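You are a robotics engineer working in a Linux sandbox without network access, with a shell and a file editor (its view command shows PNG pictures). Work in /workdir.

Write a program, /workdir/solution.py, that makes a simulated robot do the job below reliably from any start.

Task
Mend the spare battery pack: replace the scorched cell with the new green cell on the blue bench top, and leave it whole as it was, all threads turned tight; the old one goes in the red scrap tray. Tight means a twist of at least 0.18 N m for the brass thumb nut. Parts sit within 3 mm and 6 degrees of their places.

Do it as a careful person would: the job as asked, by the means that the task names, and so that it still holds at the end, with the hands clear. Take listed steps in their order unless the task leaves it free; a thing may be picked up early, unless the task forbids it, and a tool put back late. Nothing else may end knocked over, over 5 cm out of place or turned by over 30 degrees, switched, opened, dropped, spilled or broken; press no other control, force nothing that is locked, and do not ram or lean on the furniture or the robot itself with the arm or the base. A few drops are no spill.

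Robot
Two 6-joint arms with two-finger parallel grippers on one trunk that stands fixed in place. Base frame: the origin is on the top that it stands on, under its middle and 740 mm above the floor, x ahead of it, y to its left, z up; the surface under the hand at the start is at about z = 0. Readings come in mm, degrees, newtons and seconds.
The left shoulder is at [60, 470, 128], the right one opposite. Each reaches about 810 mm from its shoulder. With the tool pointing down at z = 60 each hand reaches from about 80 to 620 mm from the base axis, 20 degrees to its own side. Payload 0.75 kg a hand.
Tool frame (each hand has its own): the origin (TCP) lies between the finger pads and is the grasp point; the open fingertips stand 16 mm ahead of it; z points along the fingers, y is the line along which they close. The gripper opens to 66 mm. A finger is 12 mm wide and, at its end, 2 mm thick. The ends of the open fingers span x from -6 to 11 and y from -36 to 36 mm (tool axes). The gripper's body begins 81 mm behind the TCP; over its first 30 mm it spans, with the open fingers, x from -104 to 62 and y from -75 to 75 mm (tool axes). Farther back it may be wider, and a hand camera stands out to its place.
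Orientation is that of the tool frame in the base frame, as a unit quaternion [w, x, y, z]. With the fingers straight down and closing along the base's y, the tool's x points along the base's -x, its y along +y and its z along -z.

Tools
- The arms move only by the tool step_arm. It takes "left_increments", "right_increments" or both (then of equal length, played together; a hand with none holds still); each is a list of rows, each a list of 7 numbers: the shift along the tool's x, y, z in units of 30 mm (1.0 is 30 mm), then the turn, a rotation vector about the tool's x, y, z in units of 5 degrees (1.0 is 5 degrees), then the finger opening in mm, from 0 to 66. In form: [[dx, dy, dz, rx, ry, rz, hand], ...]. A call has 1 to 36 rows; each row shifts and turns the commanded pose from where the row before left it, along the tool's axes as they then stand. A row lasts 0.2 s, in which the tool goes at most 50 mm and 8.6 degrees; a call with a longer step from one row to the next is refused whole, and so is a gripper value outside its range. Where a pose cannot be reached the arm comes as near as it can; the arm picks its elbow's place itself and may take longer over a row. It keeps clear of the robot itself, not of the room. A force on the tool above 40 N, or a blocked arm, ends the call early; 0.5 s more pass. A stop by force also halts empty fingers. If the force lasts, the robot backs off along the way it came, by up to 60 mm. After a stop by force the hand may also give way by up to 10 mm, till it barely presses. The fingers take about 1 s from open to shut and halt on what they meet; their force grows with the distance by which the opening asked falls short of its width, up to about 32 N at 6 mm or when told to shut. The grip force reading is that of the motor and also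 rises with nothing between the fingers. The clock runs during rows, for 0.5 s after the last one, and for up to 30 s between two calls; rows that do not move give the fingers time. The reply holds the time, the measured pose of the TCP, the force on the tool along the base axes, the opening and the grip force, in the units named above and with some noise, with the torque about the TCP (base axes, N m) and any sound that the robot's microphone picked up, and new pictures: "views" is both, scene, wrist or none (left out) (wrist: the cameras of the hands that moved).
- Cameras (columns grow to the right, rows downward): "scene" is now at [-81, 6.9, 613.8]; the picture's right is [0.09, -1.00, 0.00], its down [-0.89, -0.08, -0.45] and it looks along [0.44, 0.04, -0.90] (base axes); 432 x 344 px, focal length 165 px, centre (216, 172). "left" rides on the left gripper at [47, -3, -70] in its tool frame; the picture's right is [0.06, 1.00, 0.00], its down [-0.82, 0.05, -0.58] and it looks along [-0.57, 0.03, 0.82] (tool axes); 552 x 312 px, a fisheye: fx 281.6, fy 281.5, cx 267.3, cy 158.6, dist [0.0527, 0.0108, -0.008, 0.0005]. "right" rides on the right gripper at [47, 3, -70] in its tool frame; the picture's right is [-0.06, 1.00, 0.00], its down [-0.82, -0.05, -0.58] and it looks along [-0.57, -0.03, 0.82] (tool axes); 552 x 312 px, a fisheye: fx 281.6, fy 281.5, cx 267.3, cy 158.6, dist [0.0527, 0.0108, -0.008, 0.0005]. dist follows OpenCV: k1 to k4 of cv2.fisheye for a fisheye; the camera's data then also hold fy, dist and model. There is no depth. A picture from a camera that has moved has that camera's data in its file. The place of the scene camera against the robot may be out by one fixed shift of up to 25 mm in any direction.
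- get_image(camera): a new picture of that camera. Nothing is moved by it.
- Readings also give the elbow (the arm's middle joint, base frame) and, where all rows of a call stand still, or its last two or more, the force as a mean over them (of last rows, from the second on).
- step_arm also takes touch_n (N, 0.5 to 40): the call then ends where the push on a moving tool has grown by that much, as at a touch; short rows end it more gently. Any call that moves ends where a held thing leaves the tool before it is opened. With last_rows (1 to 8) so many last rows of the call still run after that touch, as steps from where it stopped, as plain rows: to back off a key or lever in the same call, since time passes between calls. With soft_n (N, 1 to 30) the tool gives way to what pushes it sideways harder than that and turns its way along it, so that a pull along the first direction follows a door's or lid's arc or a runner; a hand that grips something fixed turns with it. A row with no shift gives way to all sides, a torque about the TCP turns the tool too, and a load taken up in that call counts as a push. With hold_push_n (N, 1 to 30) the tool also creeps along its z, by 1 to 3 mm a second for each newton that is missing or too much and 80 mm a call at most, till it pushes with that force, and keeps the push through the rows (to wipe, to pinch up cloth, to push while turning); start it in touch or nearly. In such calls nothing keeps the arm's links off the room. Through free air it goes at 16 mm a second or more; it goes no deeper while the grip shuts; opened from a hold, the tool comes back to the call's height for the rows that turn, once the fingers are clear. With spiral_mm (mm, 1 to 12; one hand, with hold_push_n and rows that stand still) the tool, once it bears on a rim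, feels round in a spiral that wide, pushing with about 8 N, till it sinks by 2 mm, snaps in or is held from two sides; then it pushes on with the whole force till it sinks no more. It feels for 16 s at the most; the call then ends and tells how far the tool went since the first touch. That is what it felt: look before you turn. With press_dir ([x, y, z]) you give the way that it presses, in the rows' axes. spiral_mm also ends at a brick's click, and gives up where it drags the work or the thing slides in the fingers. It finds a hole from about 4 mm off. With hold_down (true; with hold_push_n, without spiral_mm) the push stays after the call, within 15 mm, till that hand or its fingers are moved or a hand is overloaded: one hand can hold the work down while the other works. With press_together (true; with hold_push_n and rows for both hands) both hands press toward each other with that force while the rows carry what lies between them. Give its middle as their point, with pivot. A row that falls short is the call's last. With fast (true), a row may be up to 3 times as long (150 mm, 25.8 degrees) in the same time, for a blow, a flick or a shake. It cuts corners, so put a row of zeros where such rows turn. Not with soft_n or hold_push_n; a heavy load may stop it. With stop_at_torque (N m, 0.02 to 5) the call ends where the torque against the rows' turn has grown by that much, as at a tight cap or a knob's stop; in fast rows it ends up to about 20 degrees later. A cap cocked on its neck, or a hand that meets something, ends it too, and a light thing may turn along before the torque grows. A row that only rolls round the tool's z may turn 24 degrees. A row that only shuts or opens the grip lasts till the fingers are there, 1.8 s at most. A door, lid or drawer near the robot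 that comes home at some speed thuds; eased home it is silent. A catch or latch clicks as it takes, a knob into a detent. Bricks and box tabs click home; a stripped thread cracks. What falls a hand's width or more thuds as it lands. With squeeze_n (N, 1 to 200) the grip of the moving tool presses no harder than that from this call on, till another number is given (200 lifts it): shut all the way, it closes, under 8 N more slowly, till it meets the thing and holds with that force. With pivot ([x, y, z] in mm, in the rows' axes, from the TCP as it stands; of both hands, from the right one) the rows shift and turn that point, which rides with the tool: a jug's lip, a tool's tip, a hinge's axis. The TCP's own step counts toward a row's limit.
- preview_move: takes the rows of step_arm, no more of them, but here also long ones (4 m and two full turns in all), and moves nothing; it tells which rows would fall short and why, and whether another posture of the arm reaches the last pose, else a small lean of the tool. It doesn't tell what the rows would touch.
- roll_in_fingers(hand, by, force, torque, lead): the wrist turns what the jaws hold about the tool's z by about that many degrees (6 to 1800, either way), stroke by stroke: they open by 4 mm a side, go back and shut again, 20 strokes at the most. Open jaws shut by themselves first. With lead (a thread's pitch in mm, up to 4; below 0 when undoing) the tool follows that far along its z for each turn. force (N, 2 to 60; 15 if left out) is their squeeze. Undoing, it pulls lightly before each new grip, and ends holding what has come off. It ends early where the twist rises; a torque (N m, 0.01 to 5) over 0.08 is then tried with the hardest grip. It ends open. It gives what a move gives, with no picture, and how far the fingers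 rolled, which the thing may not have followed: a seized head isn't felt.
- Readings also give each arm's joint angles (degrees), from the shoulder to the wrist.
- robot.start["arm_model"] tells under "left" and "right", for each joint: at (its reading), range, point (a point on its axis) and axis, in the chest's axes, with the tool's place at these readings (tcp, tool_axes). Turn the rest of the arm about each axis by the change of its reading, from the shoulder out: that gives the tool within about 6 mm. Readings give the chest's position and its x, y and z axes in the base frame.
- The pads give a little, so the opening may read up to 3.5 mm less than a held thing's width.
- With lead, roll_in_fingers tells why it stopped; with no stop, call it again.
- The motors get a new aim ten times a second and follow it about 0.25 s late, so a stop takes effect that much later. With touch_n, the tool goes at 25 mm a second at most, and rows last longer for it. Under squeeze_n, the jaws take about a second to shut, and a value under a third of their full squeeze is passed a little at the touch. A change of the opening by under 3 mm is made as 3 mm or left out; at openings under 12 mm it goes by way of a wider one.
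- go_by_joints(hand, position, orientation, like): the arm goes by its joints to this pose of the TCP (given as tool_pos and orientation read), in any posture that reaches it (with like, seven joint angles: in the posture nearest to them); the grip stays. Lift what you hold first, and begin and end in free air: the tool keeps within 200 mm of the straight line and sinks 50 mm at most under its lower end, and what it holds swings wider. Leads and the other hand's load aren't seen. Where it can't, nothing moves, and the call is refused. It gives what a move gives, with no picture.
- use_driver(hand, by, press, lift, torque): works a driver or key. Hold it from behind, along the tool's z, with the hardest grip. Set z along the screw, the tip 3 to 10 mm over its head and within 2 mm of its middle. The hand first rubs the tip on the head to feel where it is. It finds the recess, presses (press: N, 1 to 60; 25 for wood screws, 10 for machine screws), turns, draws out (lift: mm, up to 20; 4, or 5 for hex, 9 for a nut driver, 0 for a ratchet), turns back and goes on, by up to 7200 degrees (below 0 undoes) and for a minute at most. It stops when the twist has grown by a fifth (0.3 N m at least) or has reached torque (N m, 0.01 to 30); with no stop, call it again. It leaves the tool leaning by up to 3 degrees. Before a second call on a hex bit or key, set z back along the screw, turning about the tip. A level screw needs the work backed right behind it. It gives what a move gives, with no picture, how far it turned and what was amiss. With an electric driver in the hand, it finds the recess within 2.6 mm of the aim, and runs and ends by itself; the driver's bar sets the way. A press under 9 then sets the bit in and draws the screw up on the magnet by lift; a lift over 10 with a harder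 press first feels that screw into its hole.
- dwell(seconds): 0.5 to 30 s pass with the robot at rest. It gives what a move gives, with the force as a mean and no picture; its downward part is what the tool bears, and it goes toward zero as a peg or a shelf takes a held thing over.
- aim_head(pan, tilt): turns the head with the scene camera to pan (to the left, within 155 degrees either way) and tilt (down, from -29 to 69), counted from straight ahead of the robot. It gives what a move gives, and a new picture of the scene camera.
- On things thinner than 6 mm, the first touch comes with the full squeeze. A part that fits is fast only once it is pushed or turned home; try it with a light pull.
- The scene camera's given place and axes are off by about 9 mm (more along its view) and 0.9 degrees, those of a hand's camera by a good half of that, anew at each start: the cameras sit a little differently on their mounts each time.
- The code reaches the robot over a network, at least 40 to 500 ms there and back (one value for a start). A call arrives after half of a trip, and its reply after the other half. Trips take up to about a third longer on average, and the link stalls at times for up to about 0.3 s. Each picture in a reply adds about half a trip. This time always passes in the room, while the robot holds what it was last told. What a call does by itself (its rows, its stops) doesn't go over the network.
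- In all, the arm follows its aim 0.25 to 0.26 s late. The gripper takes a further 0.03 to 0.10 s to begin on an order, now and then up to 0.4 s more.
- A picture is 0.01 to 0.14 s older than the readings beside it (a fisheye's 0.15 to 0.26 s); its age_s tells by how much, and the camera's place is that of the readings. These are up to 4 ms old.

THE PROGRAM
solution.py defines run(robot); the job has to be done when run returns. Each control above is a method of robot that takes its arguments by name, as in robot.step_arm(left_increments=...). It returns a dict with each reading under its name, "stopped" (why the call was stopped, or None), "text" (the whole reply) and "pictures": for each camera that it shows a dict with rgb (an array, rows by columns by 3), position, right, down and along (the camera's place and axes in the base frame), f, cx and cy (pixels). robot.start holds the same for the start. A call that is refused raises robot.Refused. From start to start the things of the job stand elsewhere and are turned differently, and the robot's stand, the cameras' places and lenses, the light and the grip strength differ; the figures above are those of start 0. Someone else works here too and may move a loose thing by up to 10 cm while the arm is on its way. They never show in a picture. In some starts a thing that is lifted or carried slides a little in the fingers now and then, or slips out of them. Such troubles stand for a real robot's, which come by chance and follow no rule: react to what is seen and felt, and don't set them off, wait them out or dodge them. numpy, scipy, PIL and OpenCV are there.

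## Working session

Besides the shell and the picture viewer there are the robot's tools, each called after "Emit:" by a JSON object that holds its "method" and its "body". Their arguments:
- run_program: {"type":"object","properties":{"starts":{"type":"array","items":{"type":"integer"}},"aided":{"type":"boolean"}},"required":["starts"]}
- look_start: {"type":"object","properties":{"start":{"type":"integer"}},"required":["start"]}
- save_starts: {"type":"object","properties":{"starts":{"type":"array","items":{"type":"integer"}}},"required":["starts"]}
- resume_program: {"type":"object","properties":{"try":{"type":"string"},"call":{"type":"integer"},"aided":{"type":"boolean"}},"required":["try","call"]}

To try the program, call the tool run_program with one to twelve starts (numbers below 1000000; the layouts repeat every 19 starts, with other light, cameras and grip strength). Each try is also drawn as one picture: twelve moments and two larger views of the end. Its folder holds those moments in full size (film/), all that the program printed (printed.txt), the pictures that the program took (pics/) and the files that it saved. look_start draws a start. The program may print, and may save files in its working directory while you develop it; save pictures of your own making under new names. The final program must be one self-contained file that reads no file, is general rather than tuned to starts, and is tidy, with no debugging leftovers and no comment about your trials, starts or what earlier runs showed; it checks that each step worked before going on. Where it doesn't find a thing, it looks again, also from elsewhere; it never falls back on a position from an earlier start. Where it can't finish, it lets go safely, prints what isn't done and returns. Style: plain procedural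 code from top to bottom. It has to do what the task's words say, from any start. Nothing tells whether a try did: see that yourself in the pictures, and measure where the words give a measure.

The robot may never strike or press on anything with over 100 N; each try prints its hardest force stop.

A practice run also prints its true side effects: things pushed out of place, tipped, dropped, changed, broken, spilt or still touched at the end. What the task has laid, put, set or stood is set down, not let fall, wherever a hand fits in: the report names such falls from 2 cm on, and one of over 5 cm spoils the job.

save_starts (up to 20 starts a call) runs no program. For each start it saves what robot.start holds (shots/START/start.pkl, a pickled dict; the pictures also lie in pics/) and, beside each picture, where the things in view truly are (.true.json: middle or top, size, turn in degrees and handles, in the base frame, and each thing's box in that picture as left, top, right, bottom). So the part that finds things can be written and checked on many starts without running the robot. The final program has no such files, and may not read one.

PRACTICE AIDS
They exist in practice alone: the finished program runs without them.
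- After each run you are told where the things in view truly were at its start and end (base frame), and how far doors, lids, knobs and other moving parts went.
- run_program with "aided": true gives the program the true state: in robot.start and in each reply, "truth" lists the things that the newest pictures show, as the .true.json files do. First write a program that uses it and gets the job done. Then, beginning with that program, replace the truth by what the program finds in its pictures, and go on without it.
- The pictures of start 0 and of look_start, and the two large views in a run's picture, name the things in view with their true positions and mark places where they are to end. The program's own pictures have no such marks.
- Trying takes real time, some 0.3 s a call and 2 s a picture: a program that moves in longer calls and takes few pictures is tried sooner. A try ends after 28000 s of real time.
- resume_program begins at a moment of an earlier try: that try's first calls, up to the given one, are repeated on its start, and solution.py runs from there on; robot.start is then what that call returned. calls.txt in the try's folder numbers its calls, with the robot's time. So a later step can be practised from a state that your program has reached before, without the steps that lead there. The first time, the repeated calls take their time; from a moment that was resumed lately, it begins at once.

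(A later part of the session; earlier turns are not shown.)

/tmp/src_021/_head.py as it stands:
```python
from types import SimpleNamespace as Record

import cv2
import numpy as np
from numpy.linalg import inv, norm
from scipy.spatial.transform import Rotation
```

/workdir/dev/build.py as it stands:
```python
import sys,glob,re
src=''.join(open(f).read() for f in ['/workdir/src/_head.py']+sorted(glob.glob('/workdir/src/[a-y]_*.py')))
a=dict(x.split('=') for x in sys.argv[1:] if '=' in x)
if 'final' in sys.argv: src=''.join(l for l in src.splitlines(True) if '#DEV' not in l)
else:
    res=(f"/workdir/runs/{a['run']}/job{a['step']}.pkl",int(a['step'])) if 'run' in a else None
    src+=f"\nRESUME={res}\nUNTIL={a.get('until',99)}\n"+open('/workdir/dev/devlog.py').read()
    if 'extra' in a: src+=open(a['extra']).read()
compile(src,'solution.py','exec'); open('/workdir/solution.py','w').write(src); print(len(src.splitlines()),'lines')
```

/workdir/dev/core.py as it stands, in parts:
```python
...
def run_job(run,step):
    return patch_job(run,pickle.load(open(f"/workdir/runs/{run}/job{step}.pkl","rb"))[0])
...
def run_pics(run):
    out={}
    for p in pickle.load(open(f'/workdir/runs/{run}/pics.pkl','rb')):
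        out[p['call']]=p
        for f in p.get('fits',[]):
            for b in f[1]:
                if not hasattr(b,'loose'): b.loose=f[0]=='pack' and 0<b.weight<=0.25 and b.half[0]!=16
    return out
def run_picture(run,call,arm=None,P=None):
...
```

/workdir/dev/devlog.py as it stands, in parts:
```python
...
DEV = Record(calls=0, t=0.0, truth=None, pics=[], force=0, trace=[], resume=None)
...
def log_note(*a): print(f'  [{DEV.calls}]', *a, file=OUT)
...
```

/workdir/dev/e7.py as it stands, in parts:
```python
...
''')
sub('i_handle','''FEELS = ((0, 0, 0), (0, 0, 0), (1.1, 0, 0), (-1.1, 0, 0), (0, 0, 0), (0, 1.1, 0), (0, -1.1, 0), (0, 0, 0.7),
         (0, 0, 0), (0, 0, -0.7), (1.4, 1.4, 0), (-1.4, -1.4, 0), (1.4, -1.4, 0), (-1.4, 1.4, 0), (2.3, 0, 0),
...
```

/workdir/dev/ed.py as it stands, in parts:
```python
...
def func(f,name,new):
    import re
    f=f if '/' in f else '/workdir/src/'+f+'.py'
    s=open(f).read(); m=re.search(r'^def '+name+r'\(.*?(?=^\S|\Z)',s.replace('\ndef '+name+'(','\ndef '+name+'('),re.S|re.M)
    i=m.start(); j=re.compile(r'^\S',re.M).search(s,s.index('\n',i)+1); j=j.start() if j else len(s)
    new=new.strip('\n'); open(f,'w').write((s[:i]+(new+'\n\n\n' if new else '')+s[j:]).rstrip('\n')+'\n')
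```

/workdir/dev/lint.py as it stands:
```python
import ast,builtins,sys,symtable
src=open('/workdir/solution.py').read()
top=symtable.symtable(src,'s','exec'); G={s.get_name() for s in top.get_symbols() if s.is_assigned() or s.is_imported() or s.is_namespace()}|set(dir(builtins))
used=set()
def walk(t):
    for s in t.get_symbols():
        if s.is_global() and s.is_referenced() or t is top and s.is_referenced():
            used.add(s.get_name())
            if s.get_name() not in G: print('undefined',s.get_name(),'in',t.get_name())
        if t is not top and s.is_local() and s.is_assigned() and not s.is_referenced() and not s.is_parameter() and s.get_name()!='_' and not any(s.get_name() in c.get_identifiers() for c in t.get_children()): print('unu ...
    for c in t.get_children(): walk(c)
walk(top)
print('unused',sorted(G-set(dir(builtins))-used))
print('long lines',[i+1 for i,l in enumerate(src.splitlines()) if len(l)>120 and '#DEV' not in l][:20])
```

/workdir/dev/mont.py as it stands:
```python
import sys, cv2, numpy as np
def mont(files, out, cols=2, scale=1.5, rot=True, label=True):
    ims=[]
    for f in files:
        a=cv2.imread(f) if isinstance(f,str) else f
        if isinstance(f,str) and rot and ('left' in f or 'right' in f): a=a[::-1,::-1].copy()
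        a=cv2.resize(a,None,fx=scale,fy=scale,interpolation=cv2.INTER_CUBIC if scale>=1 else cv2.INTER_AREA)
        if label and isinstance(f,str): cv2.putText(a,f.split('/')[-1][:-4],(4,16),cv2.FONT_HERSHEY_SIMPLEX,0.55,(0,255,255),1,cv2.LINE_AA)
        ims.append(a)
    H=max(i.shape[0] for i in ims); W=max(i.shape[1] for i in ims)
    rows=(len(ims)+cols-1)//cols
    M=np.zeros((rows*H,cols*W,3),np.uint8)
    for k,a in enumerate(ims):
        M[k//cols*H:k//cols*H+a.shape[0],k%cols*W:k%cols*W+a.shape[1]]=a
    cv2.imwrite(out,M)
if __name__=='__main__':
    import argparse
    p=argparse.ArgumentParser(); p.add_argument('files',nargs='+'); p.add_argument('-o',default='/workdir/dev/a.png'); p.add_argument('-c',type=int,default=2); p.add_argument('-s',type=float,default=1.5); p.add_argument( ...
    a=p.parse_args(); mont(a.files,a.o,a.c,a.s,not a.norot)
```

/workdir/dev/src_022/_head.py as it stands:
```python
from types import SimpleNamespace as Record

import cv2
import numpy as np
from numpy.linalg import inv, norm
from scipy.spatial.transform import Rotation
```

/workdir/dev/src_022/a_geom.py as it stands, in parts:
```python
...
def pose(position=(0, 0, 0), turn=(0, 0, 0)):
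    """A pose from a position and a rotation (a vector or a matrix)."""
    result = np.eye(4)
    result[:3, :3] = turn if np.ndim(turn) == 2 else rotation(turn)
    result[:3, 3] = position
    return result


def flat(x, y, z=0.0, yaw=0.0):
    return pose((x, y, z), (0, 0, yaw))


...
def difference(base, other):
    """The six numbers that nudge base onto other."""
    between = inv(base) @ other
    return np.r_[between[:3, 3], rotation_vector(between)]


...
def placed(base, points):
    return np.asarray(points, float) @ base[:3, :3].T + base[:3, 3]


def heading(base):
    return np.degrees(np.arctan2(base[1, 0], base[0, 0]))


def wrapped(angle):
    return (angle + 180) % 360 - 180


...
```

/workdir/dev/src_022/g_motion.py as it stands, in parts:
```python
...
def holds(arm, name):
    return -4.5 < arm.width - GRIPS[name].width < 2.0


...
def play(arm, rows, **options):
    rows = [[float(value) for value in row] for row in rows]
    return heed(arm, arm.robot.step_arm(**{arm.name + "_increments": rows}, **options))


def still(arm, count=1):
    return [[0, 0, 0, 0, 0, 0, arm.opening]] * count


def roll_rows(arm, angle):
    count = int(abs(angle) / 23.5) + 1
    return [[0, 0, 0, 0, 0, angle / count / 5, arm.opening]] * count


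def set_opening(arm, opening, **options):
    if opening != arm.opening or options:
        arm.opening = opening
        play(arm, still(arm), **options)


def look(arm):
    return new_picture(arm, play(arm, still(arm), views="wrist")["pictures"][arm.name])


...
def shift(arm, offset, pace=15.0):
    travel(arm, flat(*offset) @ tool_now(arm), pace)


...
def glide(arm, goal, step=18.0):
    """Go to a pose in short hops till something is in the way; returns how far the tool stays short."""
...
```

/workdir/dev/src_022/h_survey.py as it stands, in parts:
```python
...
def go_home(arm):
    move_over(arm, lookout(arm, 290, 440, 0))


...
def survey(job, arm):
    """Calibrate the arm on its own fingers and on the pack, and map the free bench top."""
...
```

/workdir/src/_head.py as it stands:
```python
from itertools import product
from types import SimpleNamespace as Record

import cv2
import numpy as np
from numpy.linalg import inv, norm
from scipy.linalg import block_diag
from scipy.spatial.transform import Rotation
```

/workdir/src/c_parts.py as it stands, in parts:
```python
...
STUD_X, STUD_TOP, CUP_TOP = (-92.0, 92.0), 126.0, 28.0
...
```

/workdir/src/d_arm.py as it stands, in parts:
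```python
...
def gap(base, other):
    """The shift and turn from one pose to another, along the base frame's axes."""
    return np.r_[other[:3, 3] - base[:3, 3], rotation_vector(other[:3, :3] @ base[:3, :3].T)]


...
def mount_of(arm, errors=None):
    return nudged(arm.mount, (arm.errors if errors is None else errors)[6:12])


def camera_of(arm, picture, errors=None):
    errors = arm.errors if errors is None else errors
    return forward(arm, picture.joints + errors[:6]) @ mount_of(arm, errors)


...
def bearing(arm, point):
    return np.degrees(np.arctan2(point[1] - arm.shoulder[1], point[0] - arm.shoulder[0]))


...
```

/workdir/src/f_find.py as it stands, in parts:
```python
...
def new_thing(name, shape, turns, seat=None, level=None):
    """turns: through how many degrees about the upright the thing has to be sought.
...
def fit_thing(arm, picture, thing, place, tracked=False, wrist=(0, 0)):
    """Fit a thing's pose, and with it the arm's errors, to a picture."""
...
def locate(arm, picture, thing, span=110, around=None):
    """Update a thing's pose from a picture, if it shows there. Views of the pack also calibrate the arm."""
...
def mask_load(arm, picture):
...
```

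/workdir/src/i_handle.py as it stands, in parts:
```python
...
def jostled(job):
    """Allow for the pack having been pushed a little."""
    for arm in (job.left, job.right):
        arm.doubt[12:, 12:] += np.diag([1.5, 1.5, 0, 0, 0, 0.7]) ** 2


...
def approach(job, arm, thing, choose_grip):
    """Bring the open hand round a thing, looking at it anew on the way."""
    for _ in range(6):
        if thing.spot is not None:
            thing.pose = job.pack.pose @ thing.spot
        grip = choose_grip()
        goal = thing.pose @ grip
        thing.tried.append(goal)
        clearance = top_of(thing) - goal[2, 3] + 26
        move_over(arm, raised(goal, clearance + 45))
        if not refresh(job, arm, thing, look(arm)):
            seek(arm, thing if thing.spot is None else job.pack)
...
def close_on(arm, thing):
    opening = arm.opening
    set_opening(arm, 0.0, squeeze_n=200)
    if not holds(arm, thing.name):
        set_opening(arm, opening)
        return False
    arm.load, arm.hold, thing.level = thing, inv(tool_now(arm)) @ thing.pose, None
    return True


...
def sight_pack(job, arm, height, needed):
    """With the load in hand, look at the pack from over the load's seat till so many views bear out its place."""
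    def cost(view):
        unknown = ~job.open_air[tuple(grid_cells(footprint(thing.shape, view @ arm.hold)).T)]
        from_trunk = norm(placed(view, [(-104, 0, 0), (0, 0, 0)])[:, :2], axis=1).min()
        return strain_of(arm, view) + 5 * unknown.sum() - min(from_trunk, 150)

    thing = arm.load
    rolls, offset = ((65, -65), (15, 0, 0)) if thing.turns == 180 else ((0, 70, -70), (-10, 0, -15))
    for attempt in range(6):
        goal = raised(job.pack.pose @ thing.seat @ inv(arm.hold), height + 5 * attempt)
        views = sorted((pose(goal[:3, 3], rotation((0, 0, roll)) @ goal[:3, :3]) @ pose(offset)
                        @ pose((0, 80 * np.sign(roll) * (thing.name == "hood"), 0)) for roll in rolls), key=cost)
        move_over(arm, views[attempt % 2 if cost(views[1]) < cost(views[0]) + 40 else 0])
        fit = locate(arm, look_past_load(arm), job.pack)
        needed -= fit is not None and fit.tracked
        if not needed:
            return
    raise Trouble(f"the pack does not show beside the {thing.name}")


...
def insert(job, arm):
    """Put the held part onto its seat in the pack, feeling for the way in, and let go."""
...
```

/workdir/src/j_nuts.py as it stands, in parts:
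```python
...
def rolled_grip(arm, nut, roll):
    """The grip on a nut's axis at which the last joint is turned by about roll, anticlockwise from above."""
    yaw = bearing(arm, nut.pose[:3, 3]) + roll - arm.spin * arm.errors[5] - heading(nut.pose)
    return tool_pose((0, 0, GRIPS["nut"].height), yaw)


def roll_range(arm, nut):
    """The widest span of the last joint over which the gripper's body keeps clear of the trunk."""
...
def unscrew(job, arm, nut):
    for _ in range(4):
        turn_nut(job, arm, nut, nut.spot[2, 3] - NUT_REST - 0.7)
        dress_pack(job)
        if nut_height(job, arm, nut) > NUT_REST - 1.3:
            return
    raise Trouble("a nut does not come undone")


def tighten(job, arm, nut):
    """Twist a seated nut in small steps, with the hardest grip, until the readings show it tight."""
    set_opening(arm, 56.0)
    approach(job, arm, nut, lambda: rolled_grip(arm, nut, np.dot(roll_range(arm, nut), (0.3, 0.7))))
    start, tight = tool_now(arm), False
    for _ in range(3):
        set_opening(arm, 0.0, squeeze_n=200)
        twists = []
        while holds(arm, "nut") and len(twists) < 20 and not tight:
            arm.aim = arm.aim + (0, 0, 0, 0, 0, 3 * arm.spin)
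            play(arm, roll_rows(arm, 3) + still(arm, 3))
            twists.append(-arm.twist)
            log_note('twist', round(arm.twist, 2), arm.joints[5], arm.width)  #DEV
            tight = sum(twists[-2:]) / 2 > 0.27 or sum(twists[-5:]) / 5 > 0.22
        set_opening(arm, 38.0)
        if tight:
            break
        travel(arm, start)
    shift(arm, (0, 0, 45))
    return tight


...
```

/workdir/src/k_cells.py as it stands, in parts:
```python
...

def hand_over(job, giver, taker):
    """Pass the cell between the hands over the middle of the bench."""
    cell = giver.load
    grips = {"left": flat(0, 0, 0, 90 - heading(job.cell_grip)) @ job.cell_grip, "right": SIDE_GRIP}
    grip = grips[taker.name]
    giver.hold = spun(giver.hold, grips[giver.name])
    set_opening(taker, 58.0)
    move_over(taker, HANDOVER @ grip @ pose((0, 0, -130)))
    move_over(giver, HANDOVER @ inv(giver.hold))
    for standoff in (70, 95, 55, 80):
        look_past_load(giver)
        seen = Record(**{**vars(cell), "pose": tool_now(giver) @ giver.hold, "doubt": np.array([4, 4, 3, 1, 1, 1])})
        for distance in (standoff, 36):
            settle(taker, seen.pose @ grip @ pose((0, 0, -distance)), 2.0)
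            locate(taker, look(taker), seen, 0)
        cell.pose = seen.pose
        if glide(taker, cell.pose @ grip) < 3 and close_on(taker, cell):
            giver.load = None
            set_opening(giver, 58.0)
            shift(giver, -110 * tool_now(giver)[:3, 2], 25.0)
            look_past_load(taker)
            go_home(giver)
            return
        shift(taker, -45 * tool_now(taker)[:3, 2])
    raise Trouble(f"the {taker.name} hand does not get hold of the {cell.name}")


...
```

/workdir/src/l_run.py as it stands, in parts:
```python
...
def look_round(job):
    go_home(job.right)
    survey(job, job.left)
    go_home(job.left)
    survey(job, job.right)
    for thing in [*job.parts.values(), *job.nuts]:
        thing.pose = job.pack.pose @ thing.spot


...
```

```bash
cd /workdir && cat > dev/t61.py <<'E'
import sys; exec(open('/workdir/dev/core.py').read())
ims=[]
for run in sys.argv[1:]:
    P=run_pics(run); job=run_job(run,0); seenk={}
    for c in sorted(P):
        fs=P[c].get('fits',[])
        if len(fs)!=1 or 'cell' not in fs[0][0] or fs[0][3] is None or P[c]['load']: continue
        name,shape,rel,prior=fs[0]
        arm,pic=run_picture(run,c,getattr(job,P[c]['name']),P)
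        W=camera_of(arm,pic)@prior
        if W[2,3]<130: continue
        seenk[name]=seenk.get(name,0)+1
        if seenk[name]>2: continue
        arm.doubt=np.diag(np.r_[np.full(12,.1),np.ones(6)]**2)
        cell=new_thing(name,shape,360); cell.pose=W; cell.doubt=np.array([4,4,3,1,1,1]); t=time.time()
        starts=np.mgrid[-8:9:8,-8:9:8,-8:9:8].reshape(3,-1).T
        fits=[fit_thing(arm,pic,cell,W@pose(s)) for s in starts]
        fits.sort(key=lambda f:-f.support); f=fits[0]; new=camera_of(arm,pic)@f.relative
        far=[g for g in fits if norm(gap(f.pose,g.pose)[:3])>4]
        print(run,c,name,'%.2f/%.2f/%d'%(f.share,f.colour,f.support),'n',len(fits)-len(far),'next %.2f/%d'%(far[0].share,far[0].support) if far else '','d',gap(W,new)[:3].round(1),'vs logged',None if rel is None else gap(camera_of(arm,pic)@rel,new)[:3].round(1),round(time.time()-t,1))
E
python3 dev/t61.py 026_start27 026_start33 026_start35 022_start35 022_start25 022_start28 026_start21 026_start22 026_start34 026_start31 2>&1 | cut -c1-170
```

```text
026_start27 259 old cell 0.78/0.60/68 n 1 next 0.52/30 d [13.7  2.2 -3.8] vs logged None 2.8
026_start27 261 old cell 0.75/0.34/64 n 1 next 0.47/24 d [13.6  1.7 -2.7] vs logged None 4.4
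026_start27 305 new cell 0.71/0.86/85 n 1 next 0.67/70 d [-10.1  -6.1  -9. ] vs logged None 3.7
026_start27 307 new cell 0.68/0.79/74 n 2 next 0.48/35 d [-9.6 -3.7 -6.5] vs logged None 3.4
026_start33 255 old cell 0.76/0.52/64 n 1 next 0.75/62 d [ 5.   3.5 -3.6] vs logged [-0.   1.  -0.9] 2.7
026_start33 257 old cell 0.70/0.45/56 n 2 next 0.58/38 d [ 0.1 -4.5  3.3] vs logged [-0.1 -0.4  0.3] 2.7
026_start33 315 new cell 0.80/0.72/102 n 4 next 0.56/51 d [-5.6 -0.7  0.4] vs logged [-5.1 -2.   1.9] 4.8
026_start33 317 new cell 0.82/0.71/105 n 2 next 0.63/64 d [-5.2 -1.8  2.3] vs logged None 3.8
026_start35 255 old cell 0.80/0.39/74 n 1 next 0.80/74 d [-0.2 10.  -3.5] vs logged None 3.0
026_start35 257 old cell 0.69/0.34/54 n 2 next 0.59/39 d [-0.8  5.8 -0.5] vs logged [-0.   1.1 -0.6] 4.2
026_start35 301 new cell 0.76/0.73/91 n 4 next 0.53/43 d [ 0.2 -7.4 -1.4] vs logged [ 0.1 -0.5 -0.5] 4.3
026_start35 303 new cell 0.77/0.76/98 n 3 next 0.54/52 d [-0.1  1.2  0.6] vs logged [ 0.  -0.1 -0. ] 4.7
022_start35 258 old cell 0.72/0.42/61 n 1 next 0.72/61 d [-4.5  9.6 -3.7] vs logged [ -0.5 -17.2  -0.5] 4.4
022_start35 261 old cell 0.61/0.45/42 n 1 next 0.60/41 d [  0.2 -14.4  -2.1] vs logged [ -1.5 -11.9  -1.4] 5.3
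022_start35 328 new cell 0.75/0.76/89 n 2 next 0.66/62 d [ 4.5 -7.6 -2.9] vs logged [ 0.4 -1.  -0.9] 6.5
022_start35 330 new cell 0.76/0.75/94 n 3 next 0.56/54 d [0.5 1.  1. ] vs logged [-0. -0. -0.] 4.7
022_start25 257 old cell 0.78/0.46/68 n 2 next 0.65/46 d [ 1.4  1.2 -2.9] vs logged [-0.1  1.  -0.9] 4.3
022_start25 259 old cell 0.72/0.26/57 n 1 next 0.63/47 d [ 0.1 -0.  -0.2] vs logged None 3.8
022_start25 358 new cell 0.76/0.76/92 n 3 next 0.73/81 d [-0.5 -2.4 -3.8] vs logged [ 0.2 -0.4 -0.4] 5.1
022_start25 360 new cell 0.82/0.72/108 n 3 next 0.82/102 d [-1.8  2.3  2.1] vs logged [0.1 0.1 0.1] 5.9
022_start28 280 old cell 0.75/0.54/64 n 1 next 0.70/56 d [-2.7  0.7 -2.5] vs logged [-0.3 -4.5 -1.5] 4.7
022_start28 282 old cell 0.74/0.36/60 n 1 next 0.63/45 d [-0.2 -5.9  0.2] vs logged [-0.1 -3.8 -2. ] 4.3
022_start28 358 new cell 0.71/0.74/83 n 2 next 0.56/57 d [ 4.   0.4 -2.2] vs logged [-0.   0.1  0.2] 5.5
022_start28 360 new cell 0.60/0.77/57 n 3 next 0.35/20 d [ 0.7 -0.9 -0.8] vs logged [ 1.   0.4 -0.8] 5.8
026_start21 262 old cell 0.72/0.33/59 n 1 next 0.68/53 d [-1.1  7.5 -4.4] vs logged None 4.1
026_start21 264 old cell 0.77/0.27/72 n 1 next 0.73/63 d [-0.9  6.4 -3.9] vs logged [ 0.8  3.8 -2.6] 4.5
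026_start21 310 new cell 0.70/0.85/79 n 1 next 0.70/75 d [ 1.  -2.7  1. ] vs logged [0.  0.  0.1] 5.9
026_start21 312 new cell 0.80/0.79/103 n 1 next 0.71/78 d [ 0.4 -1.  -0.1] vs logged [-0.   0.1  0.1] 6.6
026_start22 257 old cell 0.75/0.51/64 n 1 next 0.62/48 d [-1.1  3.9 -3.9] vs logged [-1.1  4.8 -3.7] 3.8
026_start22 259 old cell 0.75/0.34/65 n 1 next 0.67/56 d [-0.8  3.7 -2.4] vs logged [-0.8  4.  -2.8] 4.1
026_start22 302 new cell 0.83/0.70/111 n 3 next 0.74/90 d [-0.5 -1.3 -0.8] vs logged [ 0. -0. -0.] 5.2
026_start22 304 new cell 0.83/0.72/110 n 3 next 0.64/63 d [0.1 1.3 1.6] vs logged [-0. -0. -0.] 5.4
026_start34 255 old cell 0.73/0.52/60 n 2 next 0.67/51 d [-1.6  3.1 -5.1] vs logged [ 0.4  3.6 -2.8] 3.5
026_start34 257 old cell 0.70/0.47/56 n 1 next 0.65/49 d [ 0.6  2.9 -1.8] vs logged [ 0.3  3.5 -2.4] 3.7
026_start34 306 new cell 0.76/0.59/95 n 3 next 0.70/77 d [1.1 2.1 1.6] vs logged [-0.6 -0.  -0.2] 5.9
026_start34 308 new cell 0.80/0.58/105 n 4 next 0.53/46 d [ 0.2  0.  -0.8] vs logged [-0. -0. -0.] 6.3
026_start31 345 old cell 0.78/0.37/70 n 1 next 0.78/69 d [ 2.2  7.8 -1.5] vs logged [-0.2  5.7 -3.6] 4.2
026_start31 347 old cell 0.75/0.26/65 n 1 next 0.72/61 d [ 0.1  5.9 -3.5] vs logged [ 0.   5.9 -3.4] 3.8
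026_start31 393 new cell 0.75/0.84/79 n 1 next 0.69/76 d [-2.4 -2.4 -1.1] vs logged [-4.   3.5  5.4] 6.4
026_start31 395 new cell 0.63/0.89/67 n 3 next 0.42/28 d [ 0.4 -0.1 -0.2] vs logged [-0.   0.   0.1] 6.2
```

```bash
cd /workdir && grep -h " hold " runs/026_start*/log.txt runs/022_start*/log.txt | grep -v " NO " | sed -E 's/.* hold (.*) w ([0-9.]+) .*/\1 \2/' | awk '{k=$1; if(NF==3)k=$1$2; v=$NF; if(!(k in mn)||v<mn[k])mn[k]=v; if(v>mx[k])mx[k]=v; n[k]++} END{for(k in n)print k,n[k],mn[k],mx[k]}'; grep " hold .* NO " runs/026_start*/log.txt | cut -c1-140
```

```text
oldcell 138 28.9 31.2
spacer 177 43.3 43.7
[280] 1 cell cell
board 177 22.8 23.2
nut 356 24.2 25.1
newcell 192 30.8 33.5
hood 210 54.5 54.8
runs/026_start27/log.txt:  [268] r hold old cell w 30.1 NO 0.23/-0.07/6 0.22/-0.06/6 0.20/-0.03/5
runs/026_start27/log.txt:  [272] r hold old cell w 30.1 NO 0.08/0.31/0 0.10/0.31/0 0.07/0.34/0
runs/026_start27/log.txt:  [274] r hold old cell w 30.1 NO 0.11/0.01/1 0.11/0.02/1 0.11/-0.03/1
runs/026_start27/log.txt:  [335] l hold new cell w 27.9 NO 0.22/0.35/8 0.22/0.34/8 0.22/0.22/8
runs/026_start27/log.txt:  [338] l hold new cell w 27.8 NO 0.37/0.62/24 0.20/0.16/6 0.20/0.15/6
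runs/026_start27/log.txt:  [340] l hold new cell w 27.8 NO 0.26/0.55/10 0.25/-0.42/9 0.24/-0.42/9
runs/026_start27/log.txt:  [342] l hold new cell w 27.8 NO 0.27/0.59/9 0.27/0.58/9 0.19/-0.39/5
runs/026_start33/log.txt:  [246] l hold old cell w 31.0 NO 0.46/0.57/26 0.46/0.57/26 0.47/0.57/26
runs/026_start34/log.txt:  [246] l hold old cell w 30.9 NO 0.43/0.53/24 0.44/0.52/26 0.44/0.52/26
runs/026_start34/log.txt:  [358] l hold new cell w 30.9 NO 0.55/0.10/65 0.55/0.09/65 0.55/0.09/65
```

```bash
cd /workdir && grep "hold old cell w 28\|hold old cell w 29\|hold new cell w 3[23]" runs/02[26]_start*/log.txt | cut -c1-150 | head; cat > dev/t62.py <<'E'
import sys; exec(open('/workdir/dev/core.py').read())
def log_fits(arm,pic,thing,fits,fit):
    print(c,arm.name[0],end=' ')
    for f in sorted(fits,key=lambda f:-f.merit)[:3]+[f for f in fits if f.tracked]:
        W=camera_of(arm,pic)@f.relative
        print('| %.2f/%d%s'%(f.share,f.support,'t'*f.tracked),difference(thing.pose,W if abs(wrapped(heading(W)-heading(thing.pose)))<90 else W@flat(0,0,0,180))[[0,1,2,5]].round(1),end=' ')
    print()
run=sys.argv[1]; P=run_pics(run); job=run_job(run,int(sys.argv[2])); first=pickle.load(open(f'/workdir/runs/{run}/job{sys.argv[2]}.pkl','rb'))[1]
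last=int(sys.argv[3]); n=len(job.pack.shape); job.pack.watcher=job.left
for c in sorted(P):
    if not first<c<=last: continue
    fits=P[c].get('fits',[]); mine=[f for f in fits if f[0]=='pack']
    if not mine: continue
    arm=getattr(job,P[c]['name']); e=arm.errors; _,pic=run_picture(run,c,arm,P); arm.errors=e
    if fits[0][0]=='hold':
        arm.load=Record(shape=fits[0][1]); arm.hold=mount_of(arm)@(fits[0][2] if fits[0][2] is not None else fits[0][3]); mask_load(arm,pic)
    job.pack.shape=mine[0][1]
    if len(job.pack.shape)!=n: n=len(job.pack.shape); jostled(job)
    locate(arm,pic,job.pack)
E
python3 dev/t62.py 026_start21 11 466; python3 dev/t62.py 022_start28 13 613
```

```text
runs/022_start19/log.txt:  [264] r hold old cell w 29.2 [-0.4  -0.72 -0.54  0.03 -0.55  0.04] 0.68/0.34/64 0.72/0.36/70 0.67/0.35/64
runs/022_start19/log.txt:  [268] r hold old cell w 29.2 [ 0.45  0.19 -0.82 -0.01 -0.81  0.22] 0.76/0.97/80 0.75/0.95/81 0.75/0.95/81
runs/022_start19/log.txt:  [270] r hold old cell w 29.2 [ 0.12  0.14 -0.07 -0.   -0.19  0.18] 0.79/0.53/90
runs/022_start20/log.txt:  [279] r hold old cell w 29.2 [ 0.4  -0.2  -3.58  0.02 -0.32  0.34] 0.83/0.28/86 0.62/0.31/49 0.61/0.32/49
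runs/022_start20/log.txt:  [283] r hold old cell w 29.2 [ 0.05 -0.4  -0.24  0.    0.25 -0.37] 0.80/0.92/85
runs/022_start20/log.txt:  [285] r hold old cell w 29.0 [ 0.05 -0.18 -0.15  0.    0.09  0.19] 0.70/0.49/66 0.70/0.48/66 0.69/0.48/65
runs/022_start20/log.txt:  [292] r hold old cell w 28.9 [-0.08  0.08  0.22 -0.    0.12 -0.03] 0.78/0.89/81
runs/022_start20/log.txt:  [294] r hold old cell w 28.9 [ 0.07 -0.12 -0.28  0.    0.1   0.18] 0.68/0.50/64 0.71/0.49/66 0.69/0.49/65
runs/022_start25/log.txt:  [321] r hold old cell w 29.3 [-0.83 -0.52 -0.4   0.03  0.29  0.1 ] 0.86/0.06/103
runs/022_start25/log.txt:  [325] r hold old cell w 29.3 [ 0.09 -0.15 -0.33  0.    0.3  -0.11] 0.88/0.88/111
417 l | 0.76/90t [-0.9  0.4 -0.7 -0. ] | 0.75/90 [-1.5 -1.  -0.3  0.7] | 0.75/90 [-1.5 -1.1 -0.3  0.7] | 0.76/90t [-0.9  0.4 -0.7 -0. ] 
437 l | 0.79/101t [ 0.8 -1.8  1.1  0.1] | 0.79/101 [ 1.1 -2.4  1.2  0. ] | 0.79/100 [ 1.2 -2.4  1.2  0. ] | 0.79/101t [ 0.8 -1.8  1.1  0.1] 
452 l | 0.86/224t [-0.3 -0.9 -0.1  0.2] | 0.89/247 [-0.9  1.6 -0.2 -0.4] | 0.89/247 [-0.9  1.6 -0.2 -0.4] | 0.86/224t [-0.3 -0.9 -0.1  0.2] 
454 l | 0.77/44t [ 0.   0.4 -0.2 -0. ] | 0.84/53 [-0.3  1.4 -0.  -0.8] | 0.84/53 [-0.3  1.3 -0.  -0.8] | 0.77/44t [ 0.   0.4 -0.2 -0. ] 
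462 l | 0.69/193t [-0.7  2.3  0.1 -0.2] | 0.49/95 [-1.   0.6  0.3  0.9] | 0.28/35 [-5. -2.  0.  3.] | 0.69/193t [-0.7  2.3  0.1 -0.2] 
464 l | 0.71/187t [ 0.4  0.3  0.  -0.1] | 0.30/31 [-7.2  8.5 -0.  11.6] | 0.29/29 [-7.2  8.6 -0.  11.6] | 0.71/187t [ 0.4  0.3  0.  -0.1] 
466 l | 0.65/134t [ 0.1  0.   0.  -0.1] | 0.27/21 [-5.4 -5.7  0.   3.2] | 0.25/18 [-4.5 -5.7  0.   3.9] | 0.65/134t [ 0.1  0.   0.  -0.1] Traceback (most recent call last):
  File "/workdir/dev/t62.py", line 8, in <module>
    run=sys.argv[1]; P=run_pics(run); job=run_job(run,int(sys.argv[2])); first=pickle.load(open(f'/workdir/runs/{run}/job{sys.argv[2]}.pkl','rb'))[1]
                                          ~~~~~~~^^^^^^^^^^^^^^^^^^^^^^
  File "<string>", line 23, in run_job
FileNotFoundError: [Errno 2] No such file or directory: '/workdir/runs/022_start28/job13.pkl'
```

```bash
cd /workdir && cat > dev/t63.py <<'E'
import sys; exec(open('/workdir/dev/core.py').read())
rows=[]
def al(W,R): return W if abs(wrapped(heading(W)-heading(R)))<90 else W@flat(0,0,0,180)
def log_fits(arm,pic,thing,fits,fit):
    t=[f for f in fits if f.tracked]; u=max([f for f in fits if not f.tracked],key=lambda f:f.merit,default=None)
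    rows.append((c,arm.name[0],t[0] if t else None,u,fit))
for run in sys.argv[1:]:
    rows=[]
    P=run_pics(run); job=run_job(run,3); first=pickle.load(open(f'/workdir/runs/{run}/job3.pkl','rb'))[1]
    n=len(job.pack.shape); job.pack.watcher=job.left
    for c in sorted(P):
        if not first<c: continue
        fits=P[c].get('fits',[]); mine=[f for f in fits if f[0]=='pack']
        if not mine: continue
        arm=getattr(job,P[c]['name']); e=arm.errors; _,pic=run_picture(run,c,arm,P); arm.errors=e
        if fits[0][0]=='hold':
            arm.load=Record(shape=fits[0][1]); arm.hold=mount_of(arm)@(fits[0][2] if fits[0][2] is not None else fits[0][3]); mask_load(arm,pic)
        job.pack.shape=mine[0][1]
        if len(job.pack.shape)!=n: n=len(job.pack.shape); jostled(job)
        k=len(rows); locate(arm,pic,job.pack)
        c_,a,t,u,fit=rows[-1]
        W=lambda f:al(camera_of(arm,pic)@f.relative,job.pack.pose) if f is not None else None
        rows[-1]=(c,a,t and (t.share,t.support,t.merit/1.4,W(t)),u and (u.share,u.support,u.merit,W(u)),job.pack.pose,fit is not None and fit.tracked)
    S=np.array([(x,0,120) for x in STUD_X])
    for i,(c,a,t,u,now,tr) in enumerate(rows):
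        if t is None or u is None or u[0]<.5: continue
        d=norm((placed(t[3],S)-placed(u[3],S))[:,:2],axis=1).max()
        if d>1.3 and u[1]>t[1]*0.98:
            later=[r[4] for r in rows[i+2:i+5] if r[1]==a]
            if not later: continue
            R=np.mean([placed(L,S) for L in later],0); err=lambda W:norm((placed(W,S)-R)[:,:2],axis=1).max()
            print(run,c,a,'t %.2f/%d u %.2f/%d ratio %.2f apart %.1f  err t %.1f u %.1f'%(t[0],t[1],u[0],u[1],u[1]/max(t[1],1),d,err(t[3]),err(u[3])),'took','t' if tr else 'u',flush=True)
E
(python3 dev/t63.py 026_start21 026_start22 026_start23 026_start24 026_start26 022_start28 022_start23 > dev/o1.txt 2>&1 &) ; timeout 560 python3 dev/t63.py 026_start28 026_start31 026_start33 026_start34 026_start35 026_start37 022_start34 > dev/o2.txt 2>&1; cat dev/o1.txt dev/o2.txt
```

```text
026_start21 417 l t 0.76/90 u 0.75/90 ratio 0.99 apart 2.1  err t 0.5 u 2.5 took t
026_start24 186 l t 0.39/66 u 0.81/153 ratio 2.30 apart 1.8  err t 0.8 u 1.1 took u
026_start24 471 l t 0.84/56 u 0.87/61 ratio 1.09 apart 1.9  err t 0.5 u 1.9 took t
026_start26 523 l t 0.55/40 u 0.91/81 ratio 2.04 apart 1.6  err t 0.2 u 1.4 took u
026_start26 569 l t 0.70/68 u 0.70/71 ratio 1.04 apart 1.6  err t 0.1 u 1.7 took t
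022_start28 467 l t 0.71/76 u 0.77/85 ratio 1.12 apart 1.9  err t 0.0 u 1.9 took t
Traceback (most recent call last):
  File "/workdir/dev/t63.py", line 9, in <module>
    P=run_pics(run); job=run_job(run,3); first=pickle.load(open(f'/workdir/runs/{run}/job3.pkl','rb'))[1]
                         ~~~~~~~^^^^^^^
  File "<string>", line 23, in run_job
FileNotFoundError: [Errno 2] No such file or directory: '/workdir/runs/022_start23/job3.pkl'
026_start28 433 l t 0.82/83 u 0.82/83 ratio 1.00 apart 2.1  err t 1.2 u 3.0 took t
026_start28 520 l t 0.86/210 u 0.86/217 ratio 1.04 apart 1.4  err t 0.3 u 1.4 took t
026_start28 566 l t 0.48/42 u 0.86/86 ratio 2.03 apart 1.5  err t 1.3 u 1.2 took u
026_start28 630 l t 0.68/75 u 0.69/78 ratio 1.04 apart 1.3  err t 0.2 u 1.3 took t
026_start31 661 l t 0.57/116 u 0.91/307 ratio 2.63 apart 1.6  err t 1.5 u 0.6 took u
026_start33 580 l t 0.77/282 u 0.87/392 ratio 1.39 apart 1.5  err t 0.8 u 0.7 took t
026_start34 488 r t 0.91/124 u 0.92/128 ratio 1.04 apart 1.6  err t 0.6 u 1.0 took t
Traceback (most recent call last):
  File "/workdir/dev/t63.py", line 9, in <module>
    P=run_pics(run); job=run_job(run,3); first=pickle.load(open(f'/workdir/runs/{run}/job3.pkl','rb'))[1]
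                         ~~~~~~~^^^^^^^
  File "<string>", line 23, in run_job
FileNotFoundError: [Errno 2] No such file or directory: '/workdir/runs/022_start34/job3.pkl'
```

```bash
cd /workdir && cp -r src dev/src_026 && python3 - <<'E'
import sys
sys.path.insert(0,'/workdir/dev'); from ed import *
sub('k_cells','''def hand_over(job, giver, taker):''','''def locate_offered(arm, cell):
    """Update the pose of a cell that the other hand holds out, which may read it a centimetre off."""
    picture = look(arm)
    fits = [fit_thing(arm, picture, cell, cell.pose @ pose(step)) for step in product((0, -8, 8), repeat=3)]
    fit = max(fits, key=lambda f: f.support)
    log_fits(arm, picture, cell, fits, fit)  #DEV
    if fit.share > 0.55:
        cell.pose = camera_of(arm, picture) @ fit.relative
    return fit.share > 0.55


def hand_over(job, giver, taker):''')
sub('k_cells','''            locate(taker, look(taker), seen, 0)
        cell.pose = seen.pose
        if glide(taker, cell.pose @ grip) < 3 and close_on(taker, cell):
''','''            shown = locate_offered(taker, seen)
        cell.pose = seen.pose
        if shown and glide(taker, cell.pose @ grip) < 3 and close_on(taker, cell):
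''')
sub('i_handle','''> 2.2:
            return False''','''> min(2.2, entry / 3.6):
            return False''')
sub('i_handle','''    rolls, offset = ((65, -65), (15, 0, 0)) if thing.turns == 180 else ((0, 70, -70), (-10, 0, -15))
''','''    rolls, offset = {180: ((65, -65), (15, 0, 0)), 360: ((0, 70, -70), (-10, 0, -15)),
                     0: ((0, 70, -70), (30, 0, -25))}[thing.turns]
''')
func('j_nuts','tighten','''
def tighten(job, arm, nut):
    """Twist a seated nut in small steps, with the hardest grip, until the readings show it tight."""
    set_opening(arm, 56.0)
    approach(job, arm, nut, lambda: rolled_grip(arm, nut, np.dot(roll_range(arm, nut), (0.3, 0.7))))
    set_opening(arm, 0.0, squeeze_n=200)
    twists, tight = [], False
    while holds(arm, "nut") and len(twists) < 20 and not tight:
        arm.aim = arm.aim + (0, 0, 0, 0, 0, 3 * arm.spin)
        play(arm, roll_rows(arm, 3) + still(arm, 3))
        twists.append(-arm.twist)
        log_note('twist', round(arm.twist, 2), arm.joints[5], arm.width)  #DEV
        tight = len(twists) > 3 and (np.mean(twists[-2:]) > 0.27 or sum(twists[-5:]) / 5 > 0.22)
    set_opening(arm, 38.0)
    shift(arm, (0, 0, 45))
    return tight
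''')
sub('j_nuts','''    for _ in range(4):
        stuck''','''    for _ in range(6):
        stuck''')
sub('l_run','''    go_home(job.right)
    survey(job, job.left)
    go_home(job.left)
    survey(job, job.right)
''','''    """Calibrate both arms; turning the right one's first joint makes them agree on where the pack is."""
    go_home(job.right)
    survey(job, job.left)
    go_home(job.left)
    agreed = job.pack.pose
    survey(job, job.right)
    swing = bearing(job.right, agreed[:3, 3]) - bearing(job.right, job.pack.pose[:3, 3])
    log_note('swing', swing, gap(agreed, job.pack.pose))  #DEV
    job.right.errors[0] += np.clip(swing, -2.5, 2.5) * job.right.axes[0, 2]
    job.pack.watcher = None
''')
E
python3 - <<'E'
import pickle,glob,sys
exec(open('/workdir/dev/core.py').read())
for run in sorted(glob.glob('/workdir/runs/026_*')):
    L=[l for l in open(run+'/log.txt')][:40]
    l=[x for x in L if ' l pack [' in x and int(x.split('[')[1].split(']')[0])<=20][-1]; r=[x for x in L if ' r pack [' in x and int(x.split('[')[1].split(']')[0])<=38][-1]
    g=lambda x:np.array(x.split('pack [')[1].split(']')[0].split(),float)
    job=run_job(run.split('/')[-1],1)
    print(run[-7:],g(r)-g(l),round(bearing(job.right,g(l))-bearing(job.right,g(r)),2),job.right.axes[0], job.left.errors[0].round(2), job.right.errors[0].round(2))
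E
```

```text
start21 [-2.5  0.9  0. ] -0.24 [0. 0. 1.] 0.5 -0.49
start22 [-0.1 -0.2  0. ] -0.01 [0. 0. 1.] 0.55 -0.35
start23 [-1.4  0.8  0. ] -0.15 [0. 0. 1.] -1.36 -0.35
start24 [-3.  -0.1  0. ] -0.29 [0. 0. 1.] 1.76 0.58
start26 [4.9 2.7 0. ] 0.36 [0. 0. 1.] 0.58 -0.79
start27 [12.  0. -0.] 1.06 [0. 0. 1.] 1.8 -0.58
start28 [-3.6 -0.9 -0.1] -0.32 [0. 0. 1.] 1.53 -0.71
start31 [-3.   0.5 -0. ] -0.26 [0. 0. 1.] 1.55 -0.76
start33 [4.7 0.5 0. ] 0.36 [0. 0. 1.] -0.67 1.25
start34 [-1.4 -1.8  0. ] -0.12 [0. 0. 1.] 0.28 -0.23
start35 [-1.   4.7 -0. ] -0.2 [0. 0. 1.] 1.05 -1.29
start37 [ 4.1 -3.2 -0.1] 0.43 [0. 0. 1.] 0.11 0.86
```

```bash
cd /workdir && python3 - <<'E'
import sys
sys.path.insert(0,'/workdir/dev'); from ed import *
sub('l_run','''    job.right.errors[0] += np.clip(swing, -2.5, 2.5) * job.right.axes[0, 2]
    job.pack.watcher = None
''','''    if norm(gap(agreed, job.pack.pose)[:2]) < 25:
        job.right.errors[0] += swing * job.right.axes[0, 2]
        job.pack.pose, job.pack.watcher = agreed, None
''')
E
python3 dev/build.py; python3 dev/lint.py | tail -2; grep -n "== 8" -A40 runs/026_start34/log.txt | grep -v settle | cut -c1-170 | sed -n '14,60p'; grep -A22 "\[322\]" runs/026_start34/log.txt | cut -c1-170 | head -60
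```

```text
1829 lines
unused ['RESUME', 'os']
long lines [1785, 1791, 1792, 1794, 1797, 1799, 1800, 1811, 1823, 1829]
141-  [308] l new cell [201.6   6.4 171.4] 90.1 d [ 0.04 -0.11 -0.41  0.07 -0.06  0.06] 0.80/0.58/104
143-  [315] l hold new cell w 30.9 [-0.09  0.32  0.49 -0.6   0.38  0.09] 0.85/0.68/152
144-  [318] l hold new cell w 30.9 [ 0.34 -0.32  0.5   0.21  0.49 -0.05] 0.89/0.69/167
145-  [318] l pack [164.4   3.6   0. ] 84.3 d [-0.21  0.1  -0.    0.   -0.   -0.1 ] 0.82/0.89/65t 0.81/0.89/64 0.72/0.73/60 e [ 0.39  0.14 -0.35 -2.01  0.6  -1.14]
146-  [320] l hold new cell w 30.9 [-0.19 -0.06  0.19  0.08 -0.14 -0.01] 0.88/0.71/164
147-  [320] l pack [164.2   3.5   0. ] 84.4 d [-0.22 -0.05  0.    0.   -0.01  0.09] 0.85/1.00/209t 0.85/1.00/208 0.85/1.00/206 e [ 0.38  0.11 -0.35 -1.99  0.57 -1.11]
148-  [322] l hold new cell w 30.9 [ 0.25  0.04 -0.16 -0.06  0.18  0.01] 0.92/0.69/181
151-  [331] l hold new cell w 30.9 [ 0.77 -0.03 -0.13  0.03  0.72 -0.01] 0.80/0.54/134
154-  [336] l hold new cell w 30.9 [ 0.72 -0.03 -0.19  0.01  0.71 -0.01] 0.74/0.45/117 0.74/0.45/118 0.74/0.45/117
155-  [336] lag [0.75 0.62 4.07]
156-  [336] blocked 0
157-  [338] l hold new cell w 30.9 [-0.63  0.01  0.1  -0.01 -0.57  0.01] 0.89/0.72/169
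158-  [340] l hold new cell w 30.9 [-0.46  0.05  0.21 -0.03 -0.41  0.01] 0.88/0.68/168
159-  [340] l pack [164.2   3.6   0. ] 84.5 d [ 0.01  0.09  0.    0.   -0.    0.09] 0.76/0.90/61t 0.75/0.90/60 0.66/0.71/55 e [ 0.38  0.12 -0.35 -1.98  0.57 -1.11]
160-  [342] l hold new cell w 30.9 [-0.27 -0.05  0.17  0.06 -0.24 -0.01] 0.87/0.71/163
161-  [342] l pack [164.1   3.4   0. ] 84.4 d [-0.07 -0.19  0.    0.   -0.   -0.06] 0.90/1.00/217t 0.89/1.00/215 0.89/1.00/214 e [ 0.37  0.1  -0.36 -1.95  0.56 -1.1 ]
162-  [344] l hold new cell w 30.9 [ 0.32  0.04 -0.23 -0.05  0.22  0.01] 0.93/0.70/184
  [322] l hold new cell w 30.9 [ 0.25  0.04 -0.16 -0.06  0.18  0.01] 0.92/0.69/181
  [325] l settle 3 [ 0.09  0.47 -0.57  0.12 -0.12 -0.17] F [0.9, -3.0, -2.5]
  [330] l settle glide [ 0.78  0.6   0.65 -0.08 -0.12  0.06] F [0.3, -0.5, 0.6]
  [331] l hold new cell w 30.9 [ 0.77 -0.03 -0.13  0.03  0.72 -0.01] 0.80/0.54/134
  [334] l settle 3 [-0.39  0.09  0.28  0.1   0.11  0.04] F [0.0, 2.4, -2.6]
  [335] l settle glide [ 0.66  0.16  5.14 -0.28 -0.05  0.12] F [-0.1, 2.2, 8.5]
  [336] l hold new cell w 30.9 [ 0.72 -0.03 -0.19  0.01  0.71 -0.01] 0.74/0.45/117 0.74/0.45/118 0.74/0.45/117
  [336] lag [0.75 0.62 4.07]
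  [336] blocked 0
  [338] l hold new cell w 30.9 [-0.63  0.01  0.1  -0.01 -0.57  0.01] 0.89/0.72/169
  [340] l hold new cell w 30.9 [-0.46  0.05  0.21 -0.03 -0.41  0.01] 0.88/0.68/168
  [340] l pack [164.2   3.6   0. ] 84.5 d [ 0.01  0.09  0.    0.   -0.    0.09] 0.76/0.90/61t 0.75/0.90/60 0.66/0.71/55 e [ 0.38  0.12 -0.35 -1.98  0.57 -1.11]
  [342] l hold new cell w 30.9 [-0.27 -0.05  0.17  0.06 -0.24 -0.01] 0.87/0.71/163
  [342] l pack [164.1   3.4   0. ] 84.4 d [-0.07 -0.19  0.    0.   -0.   -0.06] 0.90/1.00/217t 0.89/1.00/215 0.89/1.00/214 e [ 0.37  0.1  -0.36 -1.95  0.56 -1.1 ]
  [344] l hold new cell w 30.9 [ 0.32  0.04 -0.23 -0.05  0.22  0.01] 0.93/0.70/184
  [345] l settle 1 [ 0.35  0.11 -2.42  0.22 -0.05  0.15] F [2.1, -9.0, 0.6]
  [350] l settle glide [ 0.98  0.84 -0.96  0.32 -0.12  0.03] F [0.4, -0.9, 1.0]
  [351] l hold new cell w 30.9 [ 0.86 -0.04 -0.16  0.04  0.79 -0.01] 0.79/0.50/132
  [354] l settle 3 [-0.46  0.02 -0.65  0.1   0.03 -0.22] F [1.3, -4.7, -2.6]
  [355] l settle glide [ 0.49  0.37  0.23 -0.24  0.06  0.1 ] F [0.1, 0.6, 0.6]
  [356] l hold new cell w 30.9 [ 0.42 -0.02 -0.47 -0.    0.32 -0.  ] 0.68/0.33/98 0.68/0.33/98 0.68/0.33/98
  [356] lag [ 0.34  1.13 -1.68]
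  [357] l settle glide [0.53 0.4  1.67 0.03 0.06 0.18] F [0.2, 0.1, 4.1]
```

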